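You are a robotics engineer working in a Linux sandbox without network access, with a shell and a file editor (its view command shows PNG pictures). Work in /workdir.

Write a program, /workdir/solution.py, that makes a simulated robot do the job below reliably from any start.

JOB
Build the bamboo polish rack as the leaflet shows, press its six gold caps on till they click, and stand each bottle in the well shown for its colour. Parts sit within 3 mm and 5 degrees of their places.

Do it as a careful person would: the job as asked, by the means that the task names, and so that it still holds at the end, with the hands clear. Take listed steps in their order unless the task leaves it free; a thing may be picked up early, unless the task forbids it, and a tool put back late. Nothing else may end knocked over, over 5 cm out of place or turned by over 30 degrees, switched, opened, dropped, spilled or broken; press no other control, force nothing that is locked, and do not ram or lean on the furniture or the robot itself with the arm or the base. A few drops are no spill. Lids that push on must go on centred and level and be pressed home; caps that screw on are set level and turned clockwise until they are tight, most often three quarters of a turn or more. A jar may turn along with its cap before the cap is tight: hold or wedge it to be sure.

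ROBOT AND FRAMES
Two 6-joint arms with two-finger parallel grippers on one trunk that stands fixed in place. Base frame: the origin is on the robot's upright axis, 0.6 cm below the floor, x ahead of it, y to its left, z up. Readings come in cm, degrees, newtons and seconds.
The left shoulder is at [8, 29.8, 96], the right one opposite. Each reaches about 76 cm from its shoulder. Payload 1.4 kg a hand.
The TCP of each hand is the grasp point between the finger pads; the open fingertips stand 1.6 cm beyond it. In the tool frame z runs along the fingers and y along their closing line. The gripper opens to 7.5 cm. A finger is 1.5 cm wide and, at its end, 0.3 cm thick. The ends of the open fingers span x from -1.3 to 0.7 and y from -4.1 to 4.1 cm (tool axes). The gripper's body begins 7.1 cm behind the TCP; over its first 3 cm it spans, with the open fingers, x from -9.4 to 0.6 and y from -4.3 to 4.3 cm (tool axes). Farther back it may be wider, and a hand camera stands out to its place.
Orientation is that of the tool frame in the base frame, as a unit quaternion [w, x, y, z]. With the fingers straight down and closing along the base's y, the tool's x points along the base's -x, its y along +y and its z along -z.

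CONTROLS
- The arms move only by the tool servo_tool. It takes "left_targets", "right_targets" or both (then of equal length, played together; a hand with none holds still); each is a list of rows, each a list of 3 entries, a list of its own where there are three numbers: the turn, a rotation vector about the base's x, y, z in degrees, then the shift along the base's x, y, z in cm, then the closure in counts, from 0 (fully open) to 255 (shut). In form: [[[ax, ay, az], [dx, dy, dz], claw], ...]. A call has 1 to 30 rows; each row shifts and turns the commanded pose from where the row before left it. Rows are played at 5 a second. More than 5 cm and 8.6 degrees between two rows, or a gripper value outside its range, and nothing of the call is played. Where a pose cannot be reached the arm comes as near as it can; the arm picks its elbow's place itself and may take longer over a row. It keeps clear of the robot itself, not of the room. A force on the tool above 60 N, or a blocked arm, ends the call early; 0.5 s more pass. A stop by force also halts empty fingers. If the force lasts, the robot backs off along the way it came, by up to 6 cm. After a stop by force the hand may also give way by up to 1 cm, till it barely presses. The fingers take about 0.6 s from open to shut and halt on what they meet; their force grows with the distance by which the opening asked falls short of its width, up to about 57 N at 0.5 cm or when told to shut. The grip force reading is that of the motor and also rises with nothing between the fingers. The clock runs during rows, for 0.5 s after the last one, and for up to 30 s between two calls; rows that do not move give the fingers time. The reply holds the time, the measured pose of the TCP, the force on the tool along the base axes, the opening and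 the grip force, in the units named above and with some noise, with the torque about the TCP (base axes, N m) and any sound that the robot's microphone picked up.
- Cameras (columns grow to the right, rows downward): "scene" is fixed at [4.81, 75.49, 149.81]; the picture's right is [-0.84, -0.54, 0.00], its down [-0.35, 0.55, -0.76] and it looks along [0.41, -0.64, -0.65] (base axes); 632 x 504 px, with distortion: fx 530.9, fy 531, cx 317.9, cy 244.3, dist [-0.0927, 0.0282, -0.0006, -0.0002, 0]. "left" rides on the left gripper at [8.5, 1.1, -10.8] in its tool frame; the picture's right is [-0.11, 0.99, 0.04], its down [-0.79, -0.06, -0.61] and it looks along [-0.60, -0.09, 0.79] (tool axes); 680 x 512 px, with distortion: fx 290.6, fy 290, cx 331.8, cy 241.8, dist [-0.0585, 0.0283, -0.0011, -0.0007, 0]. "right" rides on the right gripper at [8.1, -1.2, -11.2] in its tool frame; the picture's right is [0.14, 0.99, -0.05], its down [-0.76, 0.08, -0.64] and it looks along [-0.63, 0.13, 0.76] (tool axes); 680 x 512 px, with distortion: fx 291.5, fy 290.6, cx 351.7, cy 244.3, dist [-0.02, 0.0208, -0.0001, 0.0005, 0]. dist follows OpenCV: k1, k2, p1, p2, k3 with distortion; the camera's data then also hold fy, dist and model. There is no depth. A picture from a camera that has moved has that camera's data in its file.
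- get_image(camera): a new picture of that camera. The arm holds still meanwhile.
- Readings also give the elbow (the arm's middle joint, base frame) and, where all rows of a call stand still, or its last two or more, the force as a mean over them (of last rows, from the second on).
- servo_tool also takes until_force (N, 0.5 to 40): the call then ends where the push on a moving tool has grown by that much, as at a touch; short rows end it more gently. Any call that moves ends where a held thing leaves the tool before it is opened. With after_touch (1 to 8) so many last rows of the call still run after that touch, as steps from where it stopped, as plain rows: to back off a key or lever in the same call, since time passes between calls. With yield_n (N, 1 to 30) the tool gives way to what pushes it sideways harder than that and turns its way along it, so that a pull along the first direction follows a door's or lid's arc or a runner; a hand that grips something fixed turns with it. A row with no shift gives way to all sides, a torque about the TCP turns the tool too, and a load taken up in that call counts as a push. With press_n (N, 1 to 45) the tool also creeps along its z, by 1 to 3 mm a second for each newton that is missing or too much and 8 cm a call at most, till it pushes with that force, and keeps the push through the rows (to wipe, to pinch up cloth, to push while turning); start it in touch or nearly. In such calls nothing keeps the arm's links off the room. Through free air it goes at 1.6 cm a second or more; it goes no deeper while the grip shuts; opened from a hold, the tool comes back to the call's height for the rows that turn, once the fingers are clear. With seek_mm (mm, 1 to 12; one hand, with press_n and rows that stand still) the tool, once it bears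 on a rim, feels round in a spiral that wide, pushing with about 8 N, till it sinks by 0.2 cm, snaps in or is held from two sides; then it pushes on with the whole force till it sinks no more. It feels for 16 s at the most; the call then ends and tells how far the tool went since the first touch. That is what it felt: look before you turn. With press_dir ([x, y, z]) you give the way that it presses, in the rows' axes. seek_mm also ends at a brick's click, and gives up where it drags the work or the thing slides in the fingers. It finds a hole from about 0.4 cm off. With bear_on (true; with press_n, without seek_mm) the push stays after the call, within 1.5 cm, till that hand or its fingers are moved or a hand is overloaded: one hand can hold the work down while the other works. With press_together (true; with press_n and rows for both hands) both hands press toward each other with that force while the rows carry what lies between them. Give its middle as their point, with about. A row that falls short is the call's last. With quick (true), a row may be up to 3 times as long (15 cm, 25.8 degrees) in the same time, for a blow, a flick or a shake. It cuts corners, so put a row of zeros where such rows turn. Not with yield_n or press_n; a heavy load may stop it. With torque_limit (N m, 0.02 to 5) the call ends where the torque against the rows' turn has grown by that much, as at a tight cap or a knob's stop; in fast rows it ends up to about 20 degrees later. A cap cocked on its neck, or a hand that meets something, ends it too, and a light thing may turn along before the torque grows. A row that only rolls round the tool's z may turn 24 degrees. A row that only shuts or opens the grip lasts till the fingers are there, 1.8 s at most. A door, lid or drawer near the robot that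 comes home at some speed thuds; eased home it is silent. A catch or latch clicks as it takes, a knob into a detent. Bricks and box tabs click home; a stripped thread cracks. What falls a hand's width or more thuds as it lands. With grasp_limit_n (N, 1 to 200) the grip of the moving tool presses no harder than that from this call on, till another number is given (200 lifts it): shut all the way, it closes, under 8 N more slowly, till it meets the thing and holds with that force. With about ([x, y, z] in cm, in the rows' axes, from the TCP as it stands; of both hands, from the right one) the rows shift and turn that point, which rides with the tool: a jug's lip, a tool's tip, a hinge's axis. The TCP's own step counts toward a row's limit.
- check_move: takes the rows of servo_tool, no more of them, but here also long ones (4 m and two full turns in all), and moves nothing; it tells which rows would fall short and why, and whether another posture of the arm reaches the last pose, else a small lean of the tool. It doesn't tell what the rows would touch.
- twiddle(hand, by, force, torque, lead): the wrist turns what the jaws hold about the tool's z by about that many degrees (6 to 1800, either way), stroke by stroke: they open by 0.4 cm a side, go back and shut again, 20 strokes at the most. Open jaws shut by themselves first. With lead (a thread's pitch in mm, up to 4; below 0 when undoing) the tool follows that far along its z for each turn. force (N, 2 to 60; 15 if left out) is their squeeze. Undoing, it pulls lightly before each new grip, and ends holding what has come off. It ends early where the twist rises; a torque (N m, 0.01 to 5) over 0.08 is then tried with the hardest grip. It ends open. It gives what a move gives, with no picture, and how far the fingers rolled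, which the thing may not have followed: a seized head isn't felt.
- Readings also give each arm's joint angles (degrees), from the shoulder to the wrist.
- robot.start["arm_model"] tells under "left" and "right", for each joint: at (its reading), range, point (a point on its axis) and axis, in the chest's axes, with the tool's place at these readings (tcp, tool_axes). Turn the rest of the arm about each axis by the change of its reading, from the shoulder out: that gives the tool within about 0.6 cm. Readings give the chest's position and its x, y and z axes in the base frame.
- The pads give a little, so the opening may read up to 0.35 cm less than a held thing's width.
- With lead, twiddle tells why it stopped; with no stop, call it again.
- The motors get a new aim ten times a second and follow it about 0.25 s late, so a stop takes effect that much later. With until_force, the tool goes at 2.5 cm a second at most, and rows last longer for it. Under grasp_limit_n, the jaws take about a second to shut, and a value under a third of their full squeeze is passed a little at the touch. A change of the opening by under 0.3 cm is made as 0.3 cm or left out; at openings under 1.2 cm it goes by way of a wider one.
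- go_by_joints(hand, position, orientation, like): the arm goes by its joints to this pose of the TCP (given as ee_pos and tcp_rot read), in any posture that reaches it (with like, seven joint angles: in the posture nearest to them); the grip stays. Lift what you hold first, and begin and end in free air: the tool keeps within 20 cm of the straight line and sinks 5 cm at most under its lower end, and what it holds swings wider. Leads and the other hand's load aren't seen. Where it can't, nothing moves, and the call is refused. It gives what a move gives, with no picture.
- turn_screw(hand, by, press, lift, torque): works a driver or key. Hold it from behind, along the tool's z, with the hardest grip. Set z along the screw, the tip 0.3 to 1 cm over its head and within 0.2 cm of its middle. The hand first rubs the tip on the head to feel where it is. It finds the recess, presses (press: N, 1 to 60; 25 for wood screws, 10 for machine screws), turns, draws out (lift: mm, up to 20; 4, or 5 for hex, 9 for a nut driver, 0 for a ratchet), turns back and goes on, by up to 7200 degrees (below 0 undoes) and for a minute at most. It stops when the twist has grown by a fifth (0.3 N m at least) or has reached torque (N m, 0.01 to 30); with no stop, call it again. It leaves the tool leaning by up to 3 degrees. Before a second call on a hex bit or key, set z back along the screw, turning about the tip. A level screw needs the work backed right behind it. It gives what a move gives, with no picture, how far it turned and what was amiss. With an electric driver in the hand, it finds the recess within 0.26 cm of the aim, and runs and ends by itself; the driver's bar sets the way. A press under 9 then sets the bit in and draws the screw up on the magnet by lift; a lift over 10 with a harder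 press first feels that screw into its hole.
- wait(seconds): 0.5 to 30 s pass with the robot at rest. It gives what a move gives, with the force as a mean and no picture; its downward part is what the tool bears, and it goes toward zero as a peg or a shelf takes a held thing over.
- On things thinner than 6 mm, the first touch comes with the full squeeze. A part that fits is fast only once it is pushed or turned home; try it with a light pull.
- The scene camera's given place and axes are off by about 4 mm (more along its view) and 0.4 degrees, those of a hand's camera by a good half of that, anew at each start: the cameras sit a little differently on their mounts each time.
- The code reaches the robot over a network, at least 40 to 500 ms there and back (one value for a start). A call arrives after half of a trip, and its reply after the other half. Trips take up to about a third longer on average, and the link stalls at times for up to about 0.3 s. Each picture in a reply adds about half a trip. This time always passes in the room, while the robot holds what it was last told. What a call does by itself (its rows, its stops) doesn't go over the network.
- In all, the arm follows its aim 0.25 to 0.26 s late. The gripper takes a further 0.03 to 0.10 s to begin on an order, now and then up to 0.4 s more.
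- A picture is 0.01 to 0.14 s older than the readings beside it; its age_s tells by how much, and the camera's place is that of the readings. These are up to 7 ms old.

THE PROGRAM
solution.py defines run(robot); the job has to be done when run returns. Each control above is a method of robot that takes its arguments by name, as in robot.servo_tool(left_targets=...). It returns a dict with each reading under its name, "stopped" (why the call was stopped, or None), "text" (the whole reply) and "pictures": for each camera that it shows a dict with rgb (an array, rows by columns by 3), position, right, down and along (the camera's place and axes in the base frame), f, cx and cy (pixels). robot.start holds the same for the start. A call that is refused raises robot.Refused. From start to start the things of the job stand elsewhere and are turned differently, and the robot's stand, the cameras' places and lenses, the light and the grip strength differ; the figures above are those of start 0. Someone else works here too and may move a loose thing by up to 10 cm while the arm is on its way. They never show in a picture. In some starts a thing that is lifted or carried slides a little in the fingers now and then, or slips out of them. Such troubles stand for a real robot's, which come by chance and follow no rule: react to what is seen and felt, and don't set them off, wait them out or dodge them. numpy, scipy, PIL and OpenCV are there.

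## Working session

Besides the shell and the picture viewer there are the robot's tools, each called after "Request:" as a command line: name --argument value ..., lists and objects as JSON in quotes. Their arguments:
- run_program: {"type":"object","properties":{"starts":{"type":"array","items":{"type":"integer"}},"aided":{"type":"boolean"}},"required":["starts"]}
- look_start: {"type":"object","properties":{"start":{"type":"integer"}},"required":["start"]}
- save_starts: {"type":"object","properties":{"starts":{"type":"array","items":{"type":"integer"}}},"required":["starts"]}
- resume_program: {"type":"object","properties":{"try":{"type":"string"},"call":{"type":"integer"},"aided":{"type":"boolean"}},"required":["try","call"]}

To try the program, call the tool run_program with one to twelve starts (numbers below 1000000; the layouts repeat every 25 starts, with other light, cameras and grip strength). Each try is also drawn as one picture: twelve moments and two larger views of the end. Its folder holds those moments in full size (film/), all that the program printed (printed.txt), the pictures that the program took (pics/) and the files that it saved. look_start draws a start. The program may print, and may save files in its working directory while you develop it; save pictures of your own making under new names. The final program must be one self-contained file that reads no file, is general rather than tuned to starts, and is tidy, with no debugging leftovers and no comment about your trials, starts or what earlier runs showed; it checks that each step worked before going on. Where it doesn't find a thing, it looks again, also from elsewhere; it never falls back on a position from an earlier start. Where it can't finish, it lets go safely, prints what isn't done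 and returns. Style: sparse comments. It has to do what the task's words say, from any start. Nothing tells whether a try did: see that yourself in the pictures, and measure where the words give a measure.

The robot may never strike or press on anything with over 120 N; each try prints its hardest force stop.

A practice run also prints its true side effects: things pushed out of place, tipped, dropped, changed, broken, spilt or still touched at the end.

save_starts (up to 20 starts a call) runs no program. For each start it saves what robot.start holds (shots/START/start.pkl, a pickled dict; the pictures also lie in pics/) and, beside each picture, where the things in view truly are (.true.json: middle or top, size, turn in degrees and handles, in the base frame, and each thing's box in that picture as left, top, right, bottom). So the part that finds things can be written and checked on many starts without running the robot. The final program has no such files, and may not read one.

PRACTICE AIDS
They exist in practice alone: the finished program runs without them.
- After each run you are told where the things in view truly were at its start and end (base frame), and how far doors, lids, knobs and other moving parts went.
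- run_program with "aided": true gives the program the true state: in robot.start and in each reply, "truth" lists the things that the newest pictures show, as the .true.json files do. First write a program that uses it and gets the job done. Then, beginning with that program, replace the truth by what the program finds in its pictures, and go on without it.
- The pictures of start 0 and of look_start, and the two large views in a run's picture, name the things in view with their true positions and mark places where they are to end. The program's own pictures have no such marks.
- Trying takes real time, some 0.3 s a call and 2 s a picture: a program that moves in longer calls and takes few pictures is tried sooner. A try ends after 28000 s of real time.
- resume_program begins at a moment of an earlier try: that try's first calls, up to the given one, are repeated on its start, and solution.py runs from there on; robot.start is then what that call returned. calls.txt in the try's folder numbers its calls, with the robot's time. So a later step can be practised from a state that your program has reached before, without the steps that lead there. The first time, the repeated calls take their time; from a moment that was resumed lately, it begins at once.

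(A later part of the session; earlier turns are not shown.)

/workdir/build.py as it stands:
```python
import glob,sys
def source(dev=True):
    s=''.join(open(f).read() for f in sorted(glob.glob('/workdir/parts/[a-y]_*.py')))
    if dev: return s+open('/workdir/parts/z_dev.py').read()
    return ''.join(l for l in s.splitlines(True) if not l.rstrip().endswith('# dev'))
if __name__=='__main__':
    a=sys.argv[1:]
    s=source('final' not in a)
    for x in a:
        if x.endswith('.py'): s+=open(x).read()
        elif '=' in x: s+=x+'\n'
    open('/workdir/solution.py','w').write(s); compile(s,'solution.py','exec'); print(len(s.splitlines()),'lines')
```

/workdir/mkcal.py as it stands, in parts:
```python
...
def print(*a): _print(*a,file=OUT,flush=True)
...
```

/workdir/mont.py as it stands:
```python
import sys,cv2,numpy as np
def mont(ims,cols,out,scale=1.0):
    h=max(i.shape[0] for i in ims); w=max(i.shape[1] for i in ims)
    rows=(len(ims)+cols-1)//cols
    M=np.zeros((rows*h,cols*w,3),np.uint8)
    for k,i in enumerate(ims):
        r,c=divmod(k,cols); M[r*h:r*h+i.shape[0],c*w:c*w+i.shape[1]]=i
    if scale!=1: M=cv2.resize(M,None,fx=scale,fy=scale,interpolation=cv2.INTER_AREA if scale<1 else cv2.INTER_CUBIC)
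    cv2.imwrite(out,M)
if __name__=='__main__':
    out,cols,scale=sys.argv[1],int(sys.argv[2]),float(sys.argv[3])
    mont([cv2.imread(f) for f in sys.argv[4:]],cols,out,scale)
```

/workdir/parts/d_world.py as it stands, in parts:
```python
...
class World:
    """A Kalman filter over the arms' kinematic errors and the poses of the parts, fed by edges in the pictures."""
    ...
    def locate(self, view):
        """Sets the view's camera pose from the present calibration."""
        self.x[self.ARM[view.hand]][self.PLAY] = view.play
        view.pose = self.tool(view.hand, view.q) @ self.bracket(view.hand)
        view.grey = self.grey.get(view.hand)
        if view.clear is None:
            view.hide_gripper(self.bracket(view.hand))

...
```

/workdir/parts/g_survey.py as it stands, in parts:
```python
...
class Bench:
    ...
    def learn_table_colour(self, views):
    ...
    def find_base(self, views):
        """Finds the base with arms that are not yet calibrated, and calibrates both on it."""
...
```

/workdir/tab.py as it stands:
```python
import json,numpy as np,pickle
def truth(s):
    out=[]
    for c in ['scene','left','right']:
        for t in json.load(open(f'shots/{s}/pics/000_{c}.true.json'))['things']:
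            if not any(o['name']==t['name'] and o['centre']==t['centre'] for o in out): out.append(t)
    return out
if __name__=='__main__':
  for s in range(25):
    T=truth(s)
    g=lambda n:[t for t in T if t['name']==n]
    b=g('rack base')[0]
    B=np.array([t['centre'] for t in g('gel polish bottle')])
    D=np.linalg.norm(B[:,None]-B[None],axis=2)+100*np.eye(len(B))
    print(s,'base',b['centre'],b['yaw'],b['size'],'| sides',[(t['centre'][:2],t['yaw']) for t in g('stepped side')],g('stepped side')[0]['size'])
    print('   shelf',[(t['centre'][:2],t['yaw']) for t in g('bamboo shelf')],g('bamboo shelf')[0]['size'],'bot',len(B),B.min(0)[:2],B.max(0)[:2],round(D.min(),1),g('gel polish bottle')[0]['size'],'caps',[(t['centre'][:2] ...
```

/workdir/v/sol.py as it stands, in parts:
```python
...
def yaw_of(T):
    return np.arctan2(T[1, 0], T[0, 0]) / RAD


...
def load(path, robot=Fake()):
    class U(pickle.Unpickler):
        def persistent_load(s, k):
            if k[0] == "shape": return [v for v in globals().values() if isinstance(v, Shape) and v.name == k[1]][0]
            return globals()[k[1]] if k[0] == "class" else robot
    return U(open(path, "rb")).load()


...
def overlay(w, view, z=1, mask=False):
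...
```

```bash
cd /workdir && cat parts/d_world.py
```

```text
# ---------------------------------------------------------------- what is where

RESTING = np.array([0.15, 0.15, 0, 0, 0, 0.02])


def on_table(reach, turn):
    """Uncertainty of a thing that lies flat, as a twist in level axes."""
    return RESTING + (0, 0, turn, reach, reach, 0)


def after_slide(shape):
    """Uncertainty of a thing that has slid between the pads, as a twist in tool axes."""
    reach = min(0.8, 0.3 * shape.radius)
    return np.array([0.3, 6, 0.3, reach, 0.02, reach])


class Thing:
    """A part. Its pose is kept relative to its carrier: the table (None), a hand (its name) or the base."""

    def __init__(self, shape, index):
        self.shape, self.slots = shape, slice(index, index + 6)
        self.carrier = self.local = self.fit = self.colour = None
        self.in_holder = self.lost = self.missed = self.just_found = False

    def fits_worse(self, wooden, turned):
        """Whether the last picture showed less than that share of its edges."""
        return self.fit is not None and self.fit < (wooden if self.shape.period else turned)


class World:
    """A Kalman filter over the arms' kinematic errors and the poses of the parts, fed by edges in the pictures."""

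    HEIGHT, SCALE, STAND_LIMIT, FIXED = 0, 1, 2, 59
    ARM = {"left": slice(3, 31), "right": slice(31, 59)}
    OFFSET, SAG, STAND, MOUNT, PLAY = slice(0, 6), slice(6, 10), slice(10, 16), slice(16, 22), slice(22, 28)
    ARM_DOUBT = np.array([0.7, 1, 1, 4, 3, 3, 0.3, 0.5, 2, 3, 0.3, 0.6, 0.5, 1.5, 1.5, 1.0,
                          0.25, 0.25, 0.25, 0.2, 0.2, 0.3, 0.12, 0.05, 0.05, 0.1, 0.14, 0.14])

    def __init__(self, brackets, table_height):
        self.brackets, self.things, self.grey = brackets, [], {}
        self.furniture, self.right_limit = [], -50.0
        self.x = np.zeros(self.FIXED)
        self.x[:3] = table_height, 0.96, 8.9
        self.P = np.diag(np.r_[1.5, 0.03, 0.3, self.ARM_DOUBT, self.ARM_DOUBT] ** 2)
        for hand in SIGN:
            self.x[self.ARM[hand]][self.SAG] = 0.4, 0.6, 3.8, 6.0
            # However the joints err, the fingertips are read to within about a centimetre.
            A = self.arm_jacobians(hand, np.array([0, 20, 95, 65, 0, 0]))[0][3:]
            A[:, self.HEIGHT] = 0
            self.P -= self.P @ A.T @ np.linalg.solve(A @ self.P @ A.T + 0.5 * np.eye(3), A @ self.P)
        self.first_doubt = self.P.copy()

    @property
    def scale(self):
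        return self.x[self.SCALE]

    def joint_errors(self, hand, q):
        """Offsets, sag, and a misplaced stand, which the joints follow only up to a limit."""
        errors = self.x[self.ARM[hand]]
        stand = np.linalg.solve(jacobian(hand, q), errors[self.STAND])
        stand /= max(1, np.abs(stand).max() / self.x[self.STAND_LIMIT])
        return errors[self.OFFSET] + errors[self.PLAY] + stand + (0, *errors[self.SAG] * gravity_load(q), 0)

    def links(self, hand, q):
        return raised(np.array(links(hand, q + self.joint_errors(hand, q))), -self.x[self.HEIGHT])

    def tool(self, hand, q):
        """Where the tool truly is at these joint readings."""
        return self.links(hand, q)[-1]

    def joints(self, hand, T, rounds=2):
        """The readings at which the tool truly is at T, or None out of reach."""
        q = true = ik(hand, raised(T, self.x[self.HEIGHT]))
        if not within_limits(true, -1):
            return None
        for _ in range(rounds):
            q = true - self.joint_errors(hand, np.maximum(q, LOW_LIMIT - 4))
        return q

    def bracket(self, hand):
        return self.brackets[hand] @ nudge(self.x[self.ARM[hand]][self.MOUNT])

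    def arm_jacobians(self, hand, q):
        """Twists of the tool and of the camera, each in its own frame, for a change of each state."""
        tool = self.tool(hand, q)
        J = np.zeros((6, len(self.P)))
        for k in [self.HEIGHT, *range(self.FIXED)[self.ARM[hand]]]:
            self.x[k] += 1e-4
            D = inv(tool) @ self.tool(hand, q)
            self.x[k] -= 1e-4
            J[:, k] = np.array([D[2, 1] / RAD, D[0, 2] / RAD, D[1, 0] / RAD, *D[:3, 3]]) / 1e-4
        camera = adjoint(inv(self.bracket(hand))) @ J
        camera[:, self.ARM[hand]][:, self.MOUNT] = np.eye(6)
        return J, camera

    def all(self, shape):
        return [thing for thing in self.things if thing.shape is shape]

    def place_of(self, thing, tool=None):
        if thing.carrier is None:
            return thing.local
        return (tool if thing.carrier in SIGN else thing.carrier.local) @ thing.local

    def middle_of(self, thing):
        return apply(self.place_of(thing), thing.shape.middle * self.scale)

    def top_of(self, thing):
        """Where a finger that comes down over the part's middle meets it."""
        top = apply(self.place_of(thing), thing.shape.skin * self.scale)[:, 2].max()
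        return np.r_[self.middle_of(thing)[:2], top - (SHELF_TOP - WELL_FLOOR) * self.scale * (thing.shape is SHELF)]

    def standing(self):
        return [thing for thing in self.things if thing.carrier not in SIGN and not thing.lost and not (thing.carrier and thing.carrier.lost)]

    def placed(self):
        return [(thing.shape, self.place_of(thing)) for thing in self.standing()]

    def fixtures(self):
        return [(WALL, shift(0, self.right_limit, 0))] + self.furniture

    def add(self, shape, T, doubt):
        thing = Thing(shape, len(self.P))
        self.P = np.pad(self.P, (0, 6))
        self.things.append(thing)
        self.put(thing, None, T, doubt)
        return thing

    def put(self, thing, carrier, local, doubt):
        thing.carrier, thing.local = carrier, local
        thing.lost = thing.missed = thing.in_holder = False
        self.P[thing.slots] = self.P[:, thing.slots] = 0
        self.loosen(thing, doubt)

    def loosen(self, thing, doubt, pivot=None):
        """Adds uncertainty, given as a twist along the carrier's axes about the pivot."""
        A = adjoint(inv(thing.local) @ shift(*(thing.local[:3, 3] if pivot is None else pivot))) * doubt
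        self.P[thing.slots, thing.slots] += A @ A.T

    def fade(self, factor):
        """Trusts all that was learnt that many times less, though no less than at the start."""
        self.P = self.P * factor
        A = np.eye(len(self.P))[:self.FIXED]
        self.P -= self.P @ A.T @ np.linalg.solve(A @ self.P @ A.T + self.first_doubt / (1 - 1 / factor), A @ self.P)

    def age(self, held):
        """Lets old pictures count for less, and allows for a slip of the held part."""
        drift = np.r_[0, 0, 0, self.ARM_DOUBT, self.ARM_DOUBT] * 0.004
        self.P[:self.FIXED, :self.FIXED] += np.diag(drift ** 2)
        for thing in self.standing():
            self.loosen(thing, np.array([0.02, 0.02, 0.03, 0.015, 0.015, 0.002]) * (0.4 if thing.carrier else 1))
        if held:
            self.loosen(held, np.array([0.05, 0.5, 0.05, 0.04, 0.005, 0.04]), np.zeros(3))

    def carried(self, thing, tool_J):
        """The twist that a change of each state gives a part by way of its carrier."""
        if thing.carrier in SIGN:
            return adjoint(inv(thing.local)) @ tool_J
        A = np.zeros((6, len(self.P)))
        if thing.carrier:
            A[:, thing.carrier.slots] = adjoint(inv(thing.local))
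        return A

    def hand_over(self, thing, carrier, hand, q):
        """Passes a part to or from the hand, keeping what is known of its pose."""
        tool, tool_J = self.tool(hand, q), self.arm_jacobians(hand, q)[0]
        T, F = self.place_of(thing, tool), np.eye(len(self.P))
        F[thing.slots] += self.carried(thing, tool_J)
        thing.carrier, thing.local, thing.in_holder = carrier, np.eye(4), False
        thing.local = inv(self.place_of(thing, tool)) @ T
        F[thing.slots] -= self.carried(thing, tool_J)
        self.P = F @ self.P @ F.T

    def reframe(self, thing, turn):
        """Turns a symmetrical part's frame within it."""
        F = np.eye(len(self.P))
        F[thing.slots, thing.slots] = adjoint(inv(turn))
        thing.local, self.P = thing.local @ turn, F @ self.P @ F.T

    def constrain(self, thing, local, free, doubt, pivot):
        """Moves a part to where its contacts put it; only along the free axes does the earlier uncertainty stay."""
        A, F = adjoint(inv(local) @ shift(*pivot)), np.eye(len(self.P))
        F[thing.slots, thing.slots] = (A * free) @ np.linalg.inv(A)
        thing.local, self.P = local, F @ self.P @ F.T
        self.loosen(thing, np.array(doubt), pivot)

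    def locate(self, view):
        """Sets the view's camera pose from the present calibration."""
        self.x[self.ARM[view.hand]][self.PLAY] = view.play
        view.pose = self.tool(view.hand, view.q) @ self.bracket(view.hand)
        view.grey = self.grey.get(view.hand)
        if view.clear is None:
            view.hide_gripper(self.bracket(view.hand))

    def hidden(self, points, eye, placed):
        out = np.zeros(len(points), bool)
        rays = unit(points - eye)
        for shape, T in placed:
            to_middle = apply(T, shape.middle * self.scale) - eye
            near = (to_middle @ to_middle - (rays @ to_middle) ** 2 < shape.radius ** 2) & ~out
            if near.any():
                out[near] = shape.blocks(apply(inv(T), points[near]) / self.scale, apply(inv(T), eye) / self.scale)
        return out

    def visible_outline(self, view, shape, T, placed, held=False):
        """Local points, pixels and pixel normals of the edges that the view should show."""
        eye = view.pose[:3, 3]
        points, tangents = shape.outline(apply(inv(T), eye) / self.scale)
        points = points * self.scale
        seen = inv(view.pose) @ T
        uv = view.project(apply(seen, points))
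        keep = view.at(view.barely_clear if held and shape is CAP else view.clear, uv)
        keep[keep] = ~self.hidden(apply(T, points[keep]), eye, placed)
        points, uv = points[keep], uv[keep]
        normal = unit(view.project(apply(seen, points + 0.02 * tangents[keep])) - uv)[:, ::-1] * (1, -1)
        return points, uv, normal

    def agreement(self, shape, poses, views, outlines=None, blur=3.0, masks=None):
        """How well each pose agrees with the paint in the views and, given outlines, with their edges."""
        paint = {name: np.zeros((2, len(poses))) for name in shape.core}
        edge = np.zeros((2, len(poses)))
        for k, view in enumerate(views):
            seen = inv(view.pose) @ poses
            for name, points in shape.core.items():
                uv = view.project(apply_all(seen, points * self.scale))
                votes = view.at(view.paint(name), uv) * (view.at(masks[k], uv) if masks else 1)
                paint[name] += votes.mean(1), np.abs(votes).mean(1)
            if outlines and len(outlines[k][0]):
                points, _, normal = outlines[k]
                uv = view.project(apply_all(seen, points))
                layer = np.round(np.arctan2(normal[:, 1], normal[:, 0]) / RAD / 30).astype(int) % 6
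                clear = view.at(view.clear, uv)
                near = np.maximum(0, 1 - view.at(view.edge_distances(shape is CAP and poses[0, 2, 3] < BASE_TOP), uv, layer) / (4 * blur))
                edge[0] += np.where(clear, near, 0.3).sum(1)
                edge[1] += len(points)
        return np.min([votes / (count + 0.1) for votes, count in paint.values()], 0), edge[0] / (edge[1] + 1)

    def settle(self, shape, T, spread, views, placed=(), masks=None, count=400, rounds=5):
        """Samples poses round T, ever closer, for the one that agrees best. Gives it with both agreements."""
        random = np.random.default_rng(0)
        mean, weigh = np.zeros(6), np.linalg.inv(spread + 1e-8 * np.eye(6))
        for _ in range(rounds):
            centre = T @ nudge(mean)
            outlines = [self.visible_outline(view, shape, centre, [(shape, centre), *placed]) for view in views]
            outlines = [[part[::1 + len(part) // 90] for part in outline] for outline in outlines]
            twists = mean + random.standard_normal((count, 6)) @ np.linalg.cholesky(spread + 1e-8 * np.eye(6)).T
            twists[0] = mean
            nearest = min(np.linalg.norm(view.pose[:3, 3] - centre[:3, 3]) for view in views)
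            blur = np.clip(1.5 * self.scatter(shape, spread) * views[0].focal[0] / nearest, 3, 40)
            paint, edge = self.agreement(shape, T @ nudges(twists), views, outlines, blur, masks)
            score = 0.5 * paint + edge - 0.002 * ((twists @ weigh) * twists).sum(1)
            best = twists[np.argsort(-score)[:count // 16]]
            mean, spread = best[0], (best - best[0]).T @ (best - best[0]) / len(best) * 0.6 + 0.02 * spread
        paint, edge = self.agreement(shape, (T @ nudge(mean))[None], views, outlines, 3.0, masks)
        return T @ nudge(mean), paint[0], edge[0]

    @staticmethod
    def scatter(shape, spread):
        """Roughly how far the points of a shape stray under this covariance of its twist."""
        points = shape.skin[::1 + len(shape.skin) // 12] * (1 if shape.period else UP)
        rows = np.concatenate([np.cross(points[:, None], np.eye(3)) * RAD, np.tile(np.eye(3), (len(points), 1, 1))], 2)
        return np.sqrt(max(((rows @ spread) * rows).sum() / len(points) / 2, 0))

    def track(self, view):
        """Observes a picture. Where parts don't fit, it tries again, doubting first the arm, then those parts."""
        def snapshot():
            return self.x.copy(), self.P.copy(), [(thing.local, thing.fit) for thing in self.things], view.pose, view.play

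        def restore(state):
            self.x, self.P, view.pose, view.play = state[0].copy(), state[1].copy(), *state[3:]
            for thing, (local, fit) in zip(self.things, state[2]):
                thing.local, thing.fit = local, fit

        before = snapshot()
        quality = self.observe(view)
        best = snapshot()
        for doubt_arm in (True, False):
            misfits = [thing for thing in self.things if thing.fits_worse(*((0.8, 0.6) if thing.carrier in SIGN else (0.55, 0.35)))]
            if not misfits or doubt_arm and quality > 0.65:
                continue
            restore(before)
            if doubt_arm:
                self.fade(6)
            else:
                for thing in misfits:
                    if thing.carrier in SIGN:
                        self.loosen(thing, after_slide(thing.shape), PAD * UP)
                    else:
                        self.loosen(thing, np.array([1.5, 1.5, 0.5, 0.1, 0.1, 0.15]) if thing.carrier or thing.in_holder else on_table(0.6, 3))
            other = self.observe(view, 4 if doubt_arm else 1)
            note("  retrack", doubt_arm, [t.shape.name for t in misfits], quality, other)  # dev
            if other > quality and np.mean([thing.fit or 0 for thing in misfits]) > 0.15 + np.mean([best[2][self.things.index(thing)][1] for thing in misfits]):
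                quality, best = other, snapshot()
            restore(best)
        view.fits = {thing: thing.fit for thing in self.things if thing.fit is not None}
        self.notice_gaps(view)

    def notice_gaps(self, view):
        """Marks the loose parts as lost in whose places the picture shows the bare table."""
        eye = view.pose[:3, 3]
        for thing in self.standing():
            if not thing.carrier and thing.fits_worse(0.5, 0.3) and np.linalg.norm(self.middle_of(thing) - eye) < 40:
                core = next(iter(thing.shape.core.values())) * self.scale
                votes = view.votes("table", apply(thing.local, core), view.clear)
                thing.lost = (votes > 0).mean() > (0.3 if thing.shape.period else 0.8)
                if thing.lost: note("GONE", thing.shape.name, self.things.index(thing), thing.fit)  # dev

    def observe(self, view, slack=1):
        """Corrects arm and parts by one picture. Each part's fit becomes the share of its edges that were found."""
        hand = view.hand
        play = np.arange(self.FIXED)[self.ARM[hand]][self.PLAY]
        self.P[play] = self.P[:, play] = 0
        self.P[play, play] = (slack * self.ARM_DOUBT[self.PLAY]) ** 2
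        self.locate(view)
        tool_J, camera_J = self.arm_jacobians(hand, view.q)
        present = self.standing() + [thing for thing in self.things if thing.carrier == hand]
        prior_x, prior_places = self.x.copy(), [thing.local for thing in self.things]
        for thing in self.things:
            thing.fit = None

        def assume(change):
            self.x = prior_x + change[:self.FIXED]
            for thing, local in zip(self.things, prior_places):
                thing.local = local @ nudge(change[thing.slots])
            tool = self.tool(hand, view.q)
            view.pose, view.play = tool @ self.bracket(hand), self.x[play]
            places = {thing: self.place_of(thing, tool) for thing in present}
            solids = [(thing.shape, T) for thing, T in places.items()]
            return places, solids + self.furniture + [(HOLDER_RAILS, T) for thing, T in places.items() if thing.in_holder]

        def relative_jacobian(thing):
            A = self.carried(thing, tool_J) - adjoint(inv(places[thing]) @ view.pose) @ camera_J
            A[:, thing.slots] += np.eye(6)
            return A

        change, doubt = np.zeros(len(self.P)), self.P
        places, solids = assume(change)
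        shown = {}
        for thing in present:
            if np.linalg.norm(places[thing][:3, 3] - view.pose[:3, 3]) < 58:
                count = len(self.visible_outline(view, thing.shape, places[thing], solids, thing.carrier == hand)[0])
                if count >= (25 if thing.shape.period else 8):
                    shown[thing] = count
        reach = {}
        for thing in sorted(shown, key=shown.get, reverse=True):
            A = relative_jacobian(thing)
            spread = A @ doubt @ A.T
            zoom = view.focal[0] / np.linalg.norm(apply(places[thing], thing.shape.middle) - view.pose[:3, 3])
            reach[thing] = 2.5 * self.scatter(thing.shape, spread) * zoom
            if reach[thing] > 8:
                others = [solid for solid in solids if solid[1] is not places[thing] or solid[0] is HOLDER_RAILS]
                T, paint, edge = self.settle(thing.shape, places[thing], spread, [view], others, count=800, rounds=7)
                if edge > 0.4:
                    noise = np.diag(np.repeat([(2 / zoom / thing.shape.radius / RAD) ** 2, (1 / zoom) ** 2], 3))
                    gain = doubt @ A.T @ np.linalg.inv(spread + noise)
                    change, doubt = change + gain @ twist_of(inv(places[thing]) @ T), doubt - gain @ A @ doubt
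                    places, solids = assume(change)

        rounds = 5 if max(reach.values(), default=0) > 4 else 3
        information = np.zeros_like(self.P)
        for step in range(rounds):
            blocks = []
            for thing in shown:
                points, uv, normal = self.visible_outline(view, thing.shape, places[thing], solids, thing.carrier == hand)
                points, uv, normal = (part[lone_edges(uv, normal)] for part in (points, uv, normal))
                if len(points) < 6:
                    continue
                span = max(2.0, np.clip(reach[thing], 3, 7) * 0.65 ** step)
                offset, found = view.find_edges(uv, normal, np.full(len(uv), span), not thing.carrier and thing.shape is CAP)
                thing.fit = np.mean(found & (np.abs(offset) < 1.2))
                if step >= rounds - 1 and thing.fit < 0.3:
                    continue
                seen = inv(view.pose) @ places[thing]
                moved = view.project(apply(seen, points[:, None] + 0.01 * np.eye(3))) - uv[:, None]
                slope = (moved * normal[:, None]).sum(2) / 0.01
                rows = np.c_[np.cross(points, slope) * RAD, slope, (slope * points).sum(1) / self.scale]
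                A = np.vstack([relative_jacobian(thing), np.eye(len(self.P))[self.SCALE]])
                noise = span / 4 * (1.5 if thing.shape.period else 2.5) * max(1, found.sum() / 50) ** 0.5
                blocks.append((A, rows[found], offset[found] + rows[found] @ (A @ change), span / 3.5, noise))
            for _ in range(3):
                information, pull = np.zeros_like(self.P), np.zeros(len(self.P))
                for A, rows, target, soft, noise in blocks:
                    weight = 1 / (1 + ((target - rows @ (A @ change)) / soft) ** 2) / noise ** 2
                    information += A.T @ ((rows.T * weight) @ rows) @ A
                    pull += A.T @ (rows.T @ (weight * target))
                change = np.linalg.solve(np.eye(len(pull)) + self.P @ information, self.P @ pull)
            places, solids = assume(change)
        P = np.linalg.solve(np.eye(len(change)) + self.P @ information, self.P)
        self.P = (P + P.T) / 2
        counts = {thing: min(count, 80) for thing, count in shown.items() if thing.fit is not None}
        return sum(thing.fit * count for thing, count in counts.items()) / max(1, sum(counts.values()))

    def search(self, shape, views, rests, most, cells, spread=(0.3, 0.3, 3, 0.4, 0.4, 0.1), least=(0.3, 0.55)):
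        """Poses of up to so many parts of this shape, over these spots of the table, that no known part accounts for."""
        placed = self.placed() + self.furniture * (shape is CAP)
        masks = [~view.cover([apply(inv(view.pose) @ T, hull * self.scale) for other, T in placed for hull in other.hulls], 2)
                 for view in views]
        heart = next(iter(shape.core.values())).mean(0) * self.scale
        guesses = []
        for rest in rests:
            rest = pose(rest[:3, :3], rest[:3, 3] * self.scale)
            spots = cells
            for name, core in list(shape.core.items())[:None if rest[2, 2] > 0.9 else 1]:
                height = UP * apply(rest, core.mean(0) * self.scale)[2]
                votes = np.array([view.votes(name, spots + height, mask) for view, mask in zip(views, masks)])
                spots = spots[votes.sum(0) > 0.2 * np.abs(votes).sum(0) + min(1.0, 0.3 * len(views))]
            spots = spots + UP * apply(rest, heart)[2]
            if shape is CAP:
                around = spots[:, None] + ring((0, 0, 0), 2.3, 8)[:, :3]
                spots = spots[(sum(view.votes("wood", around, mask) for view, mask in zip(views, masks)) > 0).sum(1) < 3]
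            spots = np.random.default_rng(0).permutation(spots)[:4000]
            period = shape.period if abs(rest[2, 2]) > 0.9 else 360
            for yaw in np.arange(0, period or 1, 6 if shape.period else 15):
                R = rz(yaw) @ rest[:3, :3]
                poses = np.tile(pose(R), (len(spots), 1, 1))
                poses[:, :3, 3] = spots - R @ heart
                guesses.append(poses)
        guesses = np.concatenate(guesses)
        guesses = guesses[self.plausible(shape, guesses, views, masks)]
        paint = self.agreement(shape, guesses, views, masks=masks)[0]
        corners = apply_all(guesses, shape.skin[::1 + len(shape.skin) // 8])
        tried = []
        core = np.vstack(list(shape.core.values())) * self.scale
        while len(tried) < 12 + 6 * most and len(paint) and paint.max() > 0.3:
            k = paint.argmax()
            A = adjoint(pose(guesses[k][:3, :3].T)) * spread
            near = self.best_views(views, guesses[k])
            T, _, edge = result = self.settle(shape, guesses[k], A @ A.T, near, placed, masks, 160, 3)
            if edge > least[1] - 0.15:
                T, _, edge = result = self.settle(shape, T, A @ A.T / 3, near, placed, masks, 160, 4)
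            tried.append(result)
            paint[np.linalg.norm(corners - corners[k], axis=2).max(1) < 1.0 + 0.1 * shape.radius] = -1
            if edge > 0.7:
                inside = shape.distance(apply_all(inv(T) @ guesses, core).reshape(-1, 3) / self.scale) < 0.4
                paint[inside.reshape(len(guesses), -1).mean(1) > 0.3] = -1
        found = []
        for T, paint, edge in sorted(tried, key=lambda result: -0.5 * result[1] - result[2]):
            apart = all(other.distance(apply(inv(U) @ T, core) / self.scale).min() > 0.1
                        for other, U in placed + [(shape, U) for U, _ in found])
            if paint > least[0] and edge > least[1] + 0.4 * max(0, 0.8 - paint) and apart and len(found) < most:
                found.append((T, 0.5 * paint + edge))
        return found

    def search_tumbled(self, shape, last, views):
        """The best pose, with its score, near the last one for a part that may lie or lean on others."""
        def cells(points):
            return np.clip((points - middle)[..., :2] * 4 + 100, 0, 199).astype(np.int32)

        def refined(results, count, turn, reach, rounds):
            spread = np.diag(np.repeat([turn, reach], 3) ** 2)
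            results = [self.settle(shape, T, spread, views, placed, None, 240, rounds) for T, _ in results[:count]]
            return sorted([(T, 0.5 * paint + edge) for T, paint, edge in results], key=lambda result: -result[1])

        s, placed, middle = self.scale, self.placed(), apply(last, shape.middle * self.scale)
        relief = np.zeros((200, 200), np.float32)
        for hull in sorted((apply(T, hull * s) for other, T in placed for hull in other.hulls), key=lambda hull: hull[:, 2].max()):
            cv2.fillConvexPoly(relief, cv2.convexHull(cells(hull)), hull[:, 2].max())
        offsets = np.arange(-8, 8.1, 0.4 if shape is CAP else 0.8)
        guesses = [(last, np.inf)]
        for R in tumbles(shape, last):
            poses = np.tile(pose(R), (len(offsets) ** 2, 1, 1))
            poses[:, :3, 3] = middle + lattice(offsets, offsets, [0]) - R @ shape.middle * s
            skin = apply_all(poses, shape.skin * s)
            column, row = cells(skin).transpose(2, 0, 1)
            on_top, on_ground = (relief[row, column] - skin[..., 2]).max(1), -skin[..., 2].min(1)
            poses = np.concatenate([poses, poses])
            poses[:, 2, 3] += np.r_[on_top - 0.03 * shape.radius, on_ground + HOLDER_TOP]
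            paint = self.agreement(shape, poses, views)[0]
            poses = poses[paint > max(0.3, paint.max() - 0.3)]
            if len(poses):
                T = poses[len(poses) // 4]
                outlines = [[part[::2] for part in self.visible_outline(view, shape, T, [(shape, T)])] for view in views]
                score = (0.5, 1) @ np.array(self.agreement(shape, poses, views, outlines, 5 + shape.radius))
                guesses.append((poses[score.argmax()], score.max()))
        guesses = sorted(guesses, key=lambda guess: -guess[1])
        core = np.vstack(list(shape.core.values())) * s
        return [(T, score) for T, score in refined(refined(refined(guesses, 80, 6, 0.5, 3), 16, 3, 0.3, 5), 5, 1.5, 0.15, 5)
                if all((other.distance(apply(inv(U) @ T, core) / s) < 0).mean() < 0.3 for other, U in placed)][:1]

    def plausible(self, shape, guesses, views, masks):
        """Indices of the best guesses by a quick test of a few inner points."""
        name, core = next(iter(shape.core.items()))
        order = np.argsort(-np.linalg.norm(core - core.mean(0), axis=1))
        keep, misses = np.arange(len(guesses)), np.zeros(len(guesses))
        for tested, point in enumerate(core[order] * self.scale):
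            spots = guesses[keep, :3, :3] @ point + guesses[keep, :3, 3]
            misses[keep] += sum(view.votes(name, spots, mask) for view, mask in zip(views, masks)) < 0
            keep = keep[misses[keep] <= 2 + 0.15 * tested]
        return keep[np.argsort(misses[keep] + np.random.default_rng(0).random(len(keep)))[:6000]]

    @staticmethod
    def best_views(views, T):
        """The nearest few views of a place, and a spread of the others."""
        showing = [view for view in views if view.at(view.clear, view.pixels(T[:3, 3]))] or views
        showing = sorted(showing, key=lambda view: np.linalg.norm(view.pose[:3, 3] - T[:3, 3]))
        return showing[:3] + showing[3:11][::1 + len(showing) // 8]


def tumbles(shape, T):
    """The turns in which a part may come to rest when it falls from the pose T."""
    if not shape.period:
        step = 45 if shape is CAP else 18
        return [rz(yaw) @ ry(lean) for lean in range(0, 127, step)
                for yaw in np.linspace(0, 360, 1 + int(360 / step * np.sin(lean * RAD)), endpoint=False)]
    along = np.eye(3)[np.ptp(shape.skin, axis=0).argmax()]
    heading = np.arctan2(*(T[:3, :3] @ along)[1::-1]) / RAD - 90 * along[1]
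    return [rz(heading + yaw) @ rot(pitch * np.cross(UP, along)) @ rot(roll * along)
            for yaw, pitch, roll in lattice(range(-45, 46, 15), range(-30, 31, 15), range(-90, 91, 18))]


def lone_edges(uv, normal):
    """Leaves out edges that run so close beside another that the picture merges them."""
    keep = np.ones(len(uv), bool)
    if len(uv) > 1:
        a, b = cKDTree(uv).query_pairs(12, output_type="ndarray").T
        gap = np.abs(((uv[a] - uv[b]) * normal[a]).sum(1))
        twins = (np.abs((normal[a] * normal[b]).sum(1)) > 0.985) & (gap > 0.8) & (gap < 2.8)
        keep[a[twins]] = keep[b[twins]] = False
    return keep
```

```bash
cd /workdir && cat lib.py; cat > t50.py <<'E'
from lib import *
f='runs/048_start66/state/038_sweep.pkl'
b,views=load(f); b.learn_table_colour(views)
w=b.world
ob=World.observe
def o(s,v,slack=1):
    q=ob(s,v,slack); print(views.index(v),v.hand,round(q,2),s.x[:3],b.base.local[:3,3],round(yaw_of(b.base.local),1)); return q
World.observe=o
b.find_base(views)
for v in views: w.locate(v)
ims=[sol.overlay(w,v) for v in views]
ims=[cv2.resize(i,None,fx=.55,fy=.55,interpolation=cv2.INTER_AREA) for i in ims]
ims+= [ims[0]*0]*2
cv2.imwrite('v/m.png',np.vstack([np.hstack(ims[k:k+5]) for k in range(0,20,5)]))
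E
python3 t50.py
```

```text
import build,pickle,time,glob,json,os,sys
open('/workdir/v/sol.py','w').write(build.source()); sys.path.insert(0,'/workdir/v')
import sol
from sol import *
from mont import mont
from tab import truth
np.set_printoptions(precision=2,suppress=True,linewidth=170)
def calls(run):
    L=[]
    with open(f'{run}/calls.pkl','rb') as f:
        try:
            while 1: L.append(pickle.load(f))
        except EOFError: return L
_P={}
def picfile(run,n,c=None):
    if n==0: return f'{run}/pics/000_{c}.png'
    if run not in _P:
        N=[c[0] for c in calls(run) if c[1]=='get_image']
        _P[run]=dict(zip(N,sorted(glob.glob(f'{run}/pics/*.png'),key=lambda f:int(os.path.basename(f).split('_')[0]))[-len(N):]))
    return _P[run][n]
def withpics(run,n,r):
    return dict(r,pictures={c:dict(p,rgb=cv2.imread(picfile(run,n,c))[...,::-1].copy()) for c,p in r['pictures'].items()})
class Replay:
    class Refused(Exception): pass
    def __init__(s,run,n=0):
        s.run=run; s.L={c[0]:c for c in calls(run)}; DEV['n']=n; s.start=withpics(run,n,s.L[n][3]) if n==0 else s.L[n][3]
    def __getattr__(s,name):
        def call(**kw):
            DEV['n']+=1; n,nm,k,r=s.L[DEV['n']]; assert nm==name,(n,nm,name)
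            return withpics(s.run,n,r)
        return call
def topmap(b,z=5):
    w=b.world; r=np.clip(b.room,-1,6); im=cv2.resize(np.where(r>0,120+r*15,30).astype(np.uint8),None,fx=z,fy=z,interpolation=0); im=np.dstack([im]*3)
    P=lambda p:((p[:,[1,0]]-(TABLE_AREA[2],TABLE_AREA[0])+.5)*z).astype(np.int32)
    for sh,T in w.furniture: cv2.polylines(im,[cv2.convexHull(P(apply(T,sh.hulls[0])))],True,(0,0,255))
    for t in w.standing():
        c={'base':(60,150,220),'side':(20,70,140),'shelf':(80,190,240),'cap':(0,255,255),'bottle':(200,0,200)}[t.shape.name]
        for h in t.shape.hulls: cv2.fillConvexPoly(im,cv2.convexHull(P(apply(w.place_of(t),h*w.scale))),c)
    return im[::-1,::-1].copy()
def swatch(tones):
    t=np.array(tones); c=np.exp(np.c_[-t[:,1],0*t[:,0],t[:,0]]); c=c/c.max(1,keepdims=True)*np.exp(t[:,2:])*130
    return cv2.resize(np.clip(c,0,255).astype(np.uint8).reshape(3,3,3),None,fx=25,fy=25,interpolation=0)
def tracks(run,first=None):
    """per servo call: n, hand, commanded joints per row, reached joints before and after"""
    C=(calls(first[0])[:first[1]+1] if first else [])+calls(run)[1 if first else 0:]; cmd={h:read_pose(C[0][3],h) for h in SIGN}; last=C[0][3]; out=[]
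    for n,name,kw,r in C[1:]:
        if name!='servo_tool': continue
        for h in SIGN:
            if h+'_targets' in kw:
                Q=[ik(h,cmd[h])]
                for a,d,c in kw[h+'_targets']: cmd[h]=pose(rot(a)@cmd[h][:3,:3],cmd[h][:3,3]+d); Q.append(ik(h,cmd[h]))
                if all(q is not None for q in Q): out.append((n,h,np.array(Q),ik(h,read_pose(last,h)),ik(h,read_pose(r,h))))
        last=r
    return out
def viewof(run,n,w,width=None):
    C={c[0]:c for c in calls(run)}; r=withpics(run,n,C[n][3]); h,p=next(iter(r['pictures'].items()))
    k=n
    while C[k][1]=='get_image': k-=1
    v=View(h,p,ik(h,camera_pose(p)@inv(w.brackets[h])),C[k][3][h+'_grip_width']); w.locate(v); return v
def crop(im,c,z,r=(340,256)):
    im=cv2.copyMakeBorder(im,r[1],r[1],r[0],r[0],0); x,y=np.clip((np.array(c)*z).astype(int),0,(680*z,512*z)); return im[y:y+2*r[1],x:x+2*r[0]]
[0] base [(np.float64(1.88), array([42.85, -6.33,  0.  ])), (np.float64(1.94), array([45.53, -5.09,  0.  ]))]
15 right 1.0 [73.86  0.96  8.9 ] [44.61 -6.1  -0.  ] -106.0
14 right 0.97 [73.71  0.96  8.9 ] [44.65 -6.16 -0.  ] -107.4
12 right 0.98 [73.51  0.97  8.9 ] [44.68 -6.11 -0.  ] -107.4
17 right 0.96 [73.78  0.96  8.9 ] [44.62 -6.27 -0.  ] -107.2
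16 right 0.96 [73.93  0.96  8.9 ] [44.4  -6.28 -0.  ] -107.0
10 right 0.99 [73.99  0.96  8.9 ] [44.41 -6.21 -0.  ] -107.1
13 right 0.98 [73.99  0.96  8.9 ] [44.42 -6.16 -0.  ] -107.0
11 right 1.0 [73.98  0.96  8.9 ] [44.42 -6.16 -0.  ] -107.0
2 left 0.0 [73.98  0.96  8.9 ] [44.42 -6.16 -0.  ] -107.0
3 left 0.0 [73.98  0.96  8.9 ] [44.42 -6.16 -0.  ] -107.0
0 left 0.0 [73.98  0.96  8.9 ] [44.42 -6.16 -0.  ] -107.0
1 left 0.97 [73.27  0.96  8.9 ] [45.22 -6.28 -0.  ] -107.9
9 left 0.88 [73.3   0.96  8.9 ] [44.89 -6.45 -0.  ] -107.6
4 left 0.94 [73.58  0.96  8.9 ] [44.8  -6.43 -0.  ] -107.7
8 left 0.46 [73.62  0.95  8.9 ] [44.79 -6.45 -0.  ] -107.4
5 left 0.95 [73.64  0.96  8.9 ] [44.82 -6.45 -0.  ] -107.4
6 left 0.66 [73.6   0.96  8.9 ] [44.83 -6.45 -0.  ] -107.4
7 left 0.55 [73.62  0.95  8.9 ] [44.85 -6.45 -0.  ] -107.4
```

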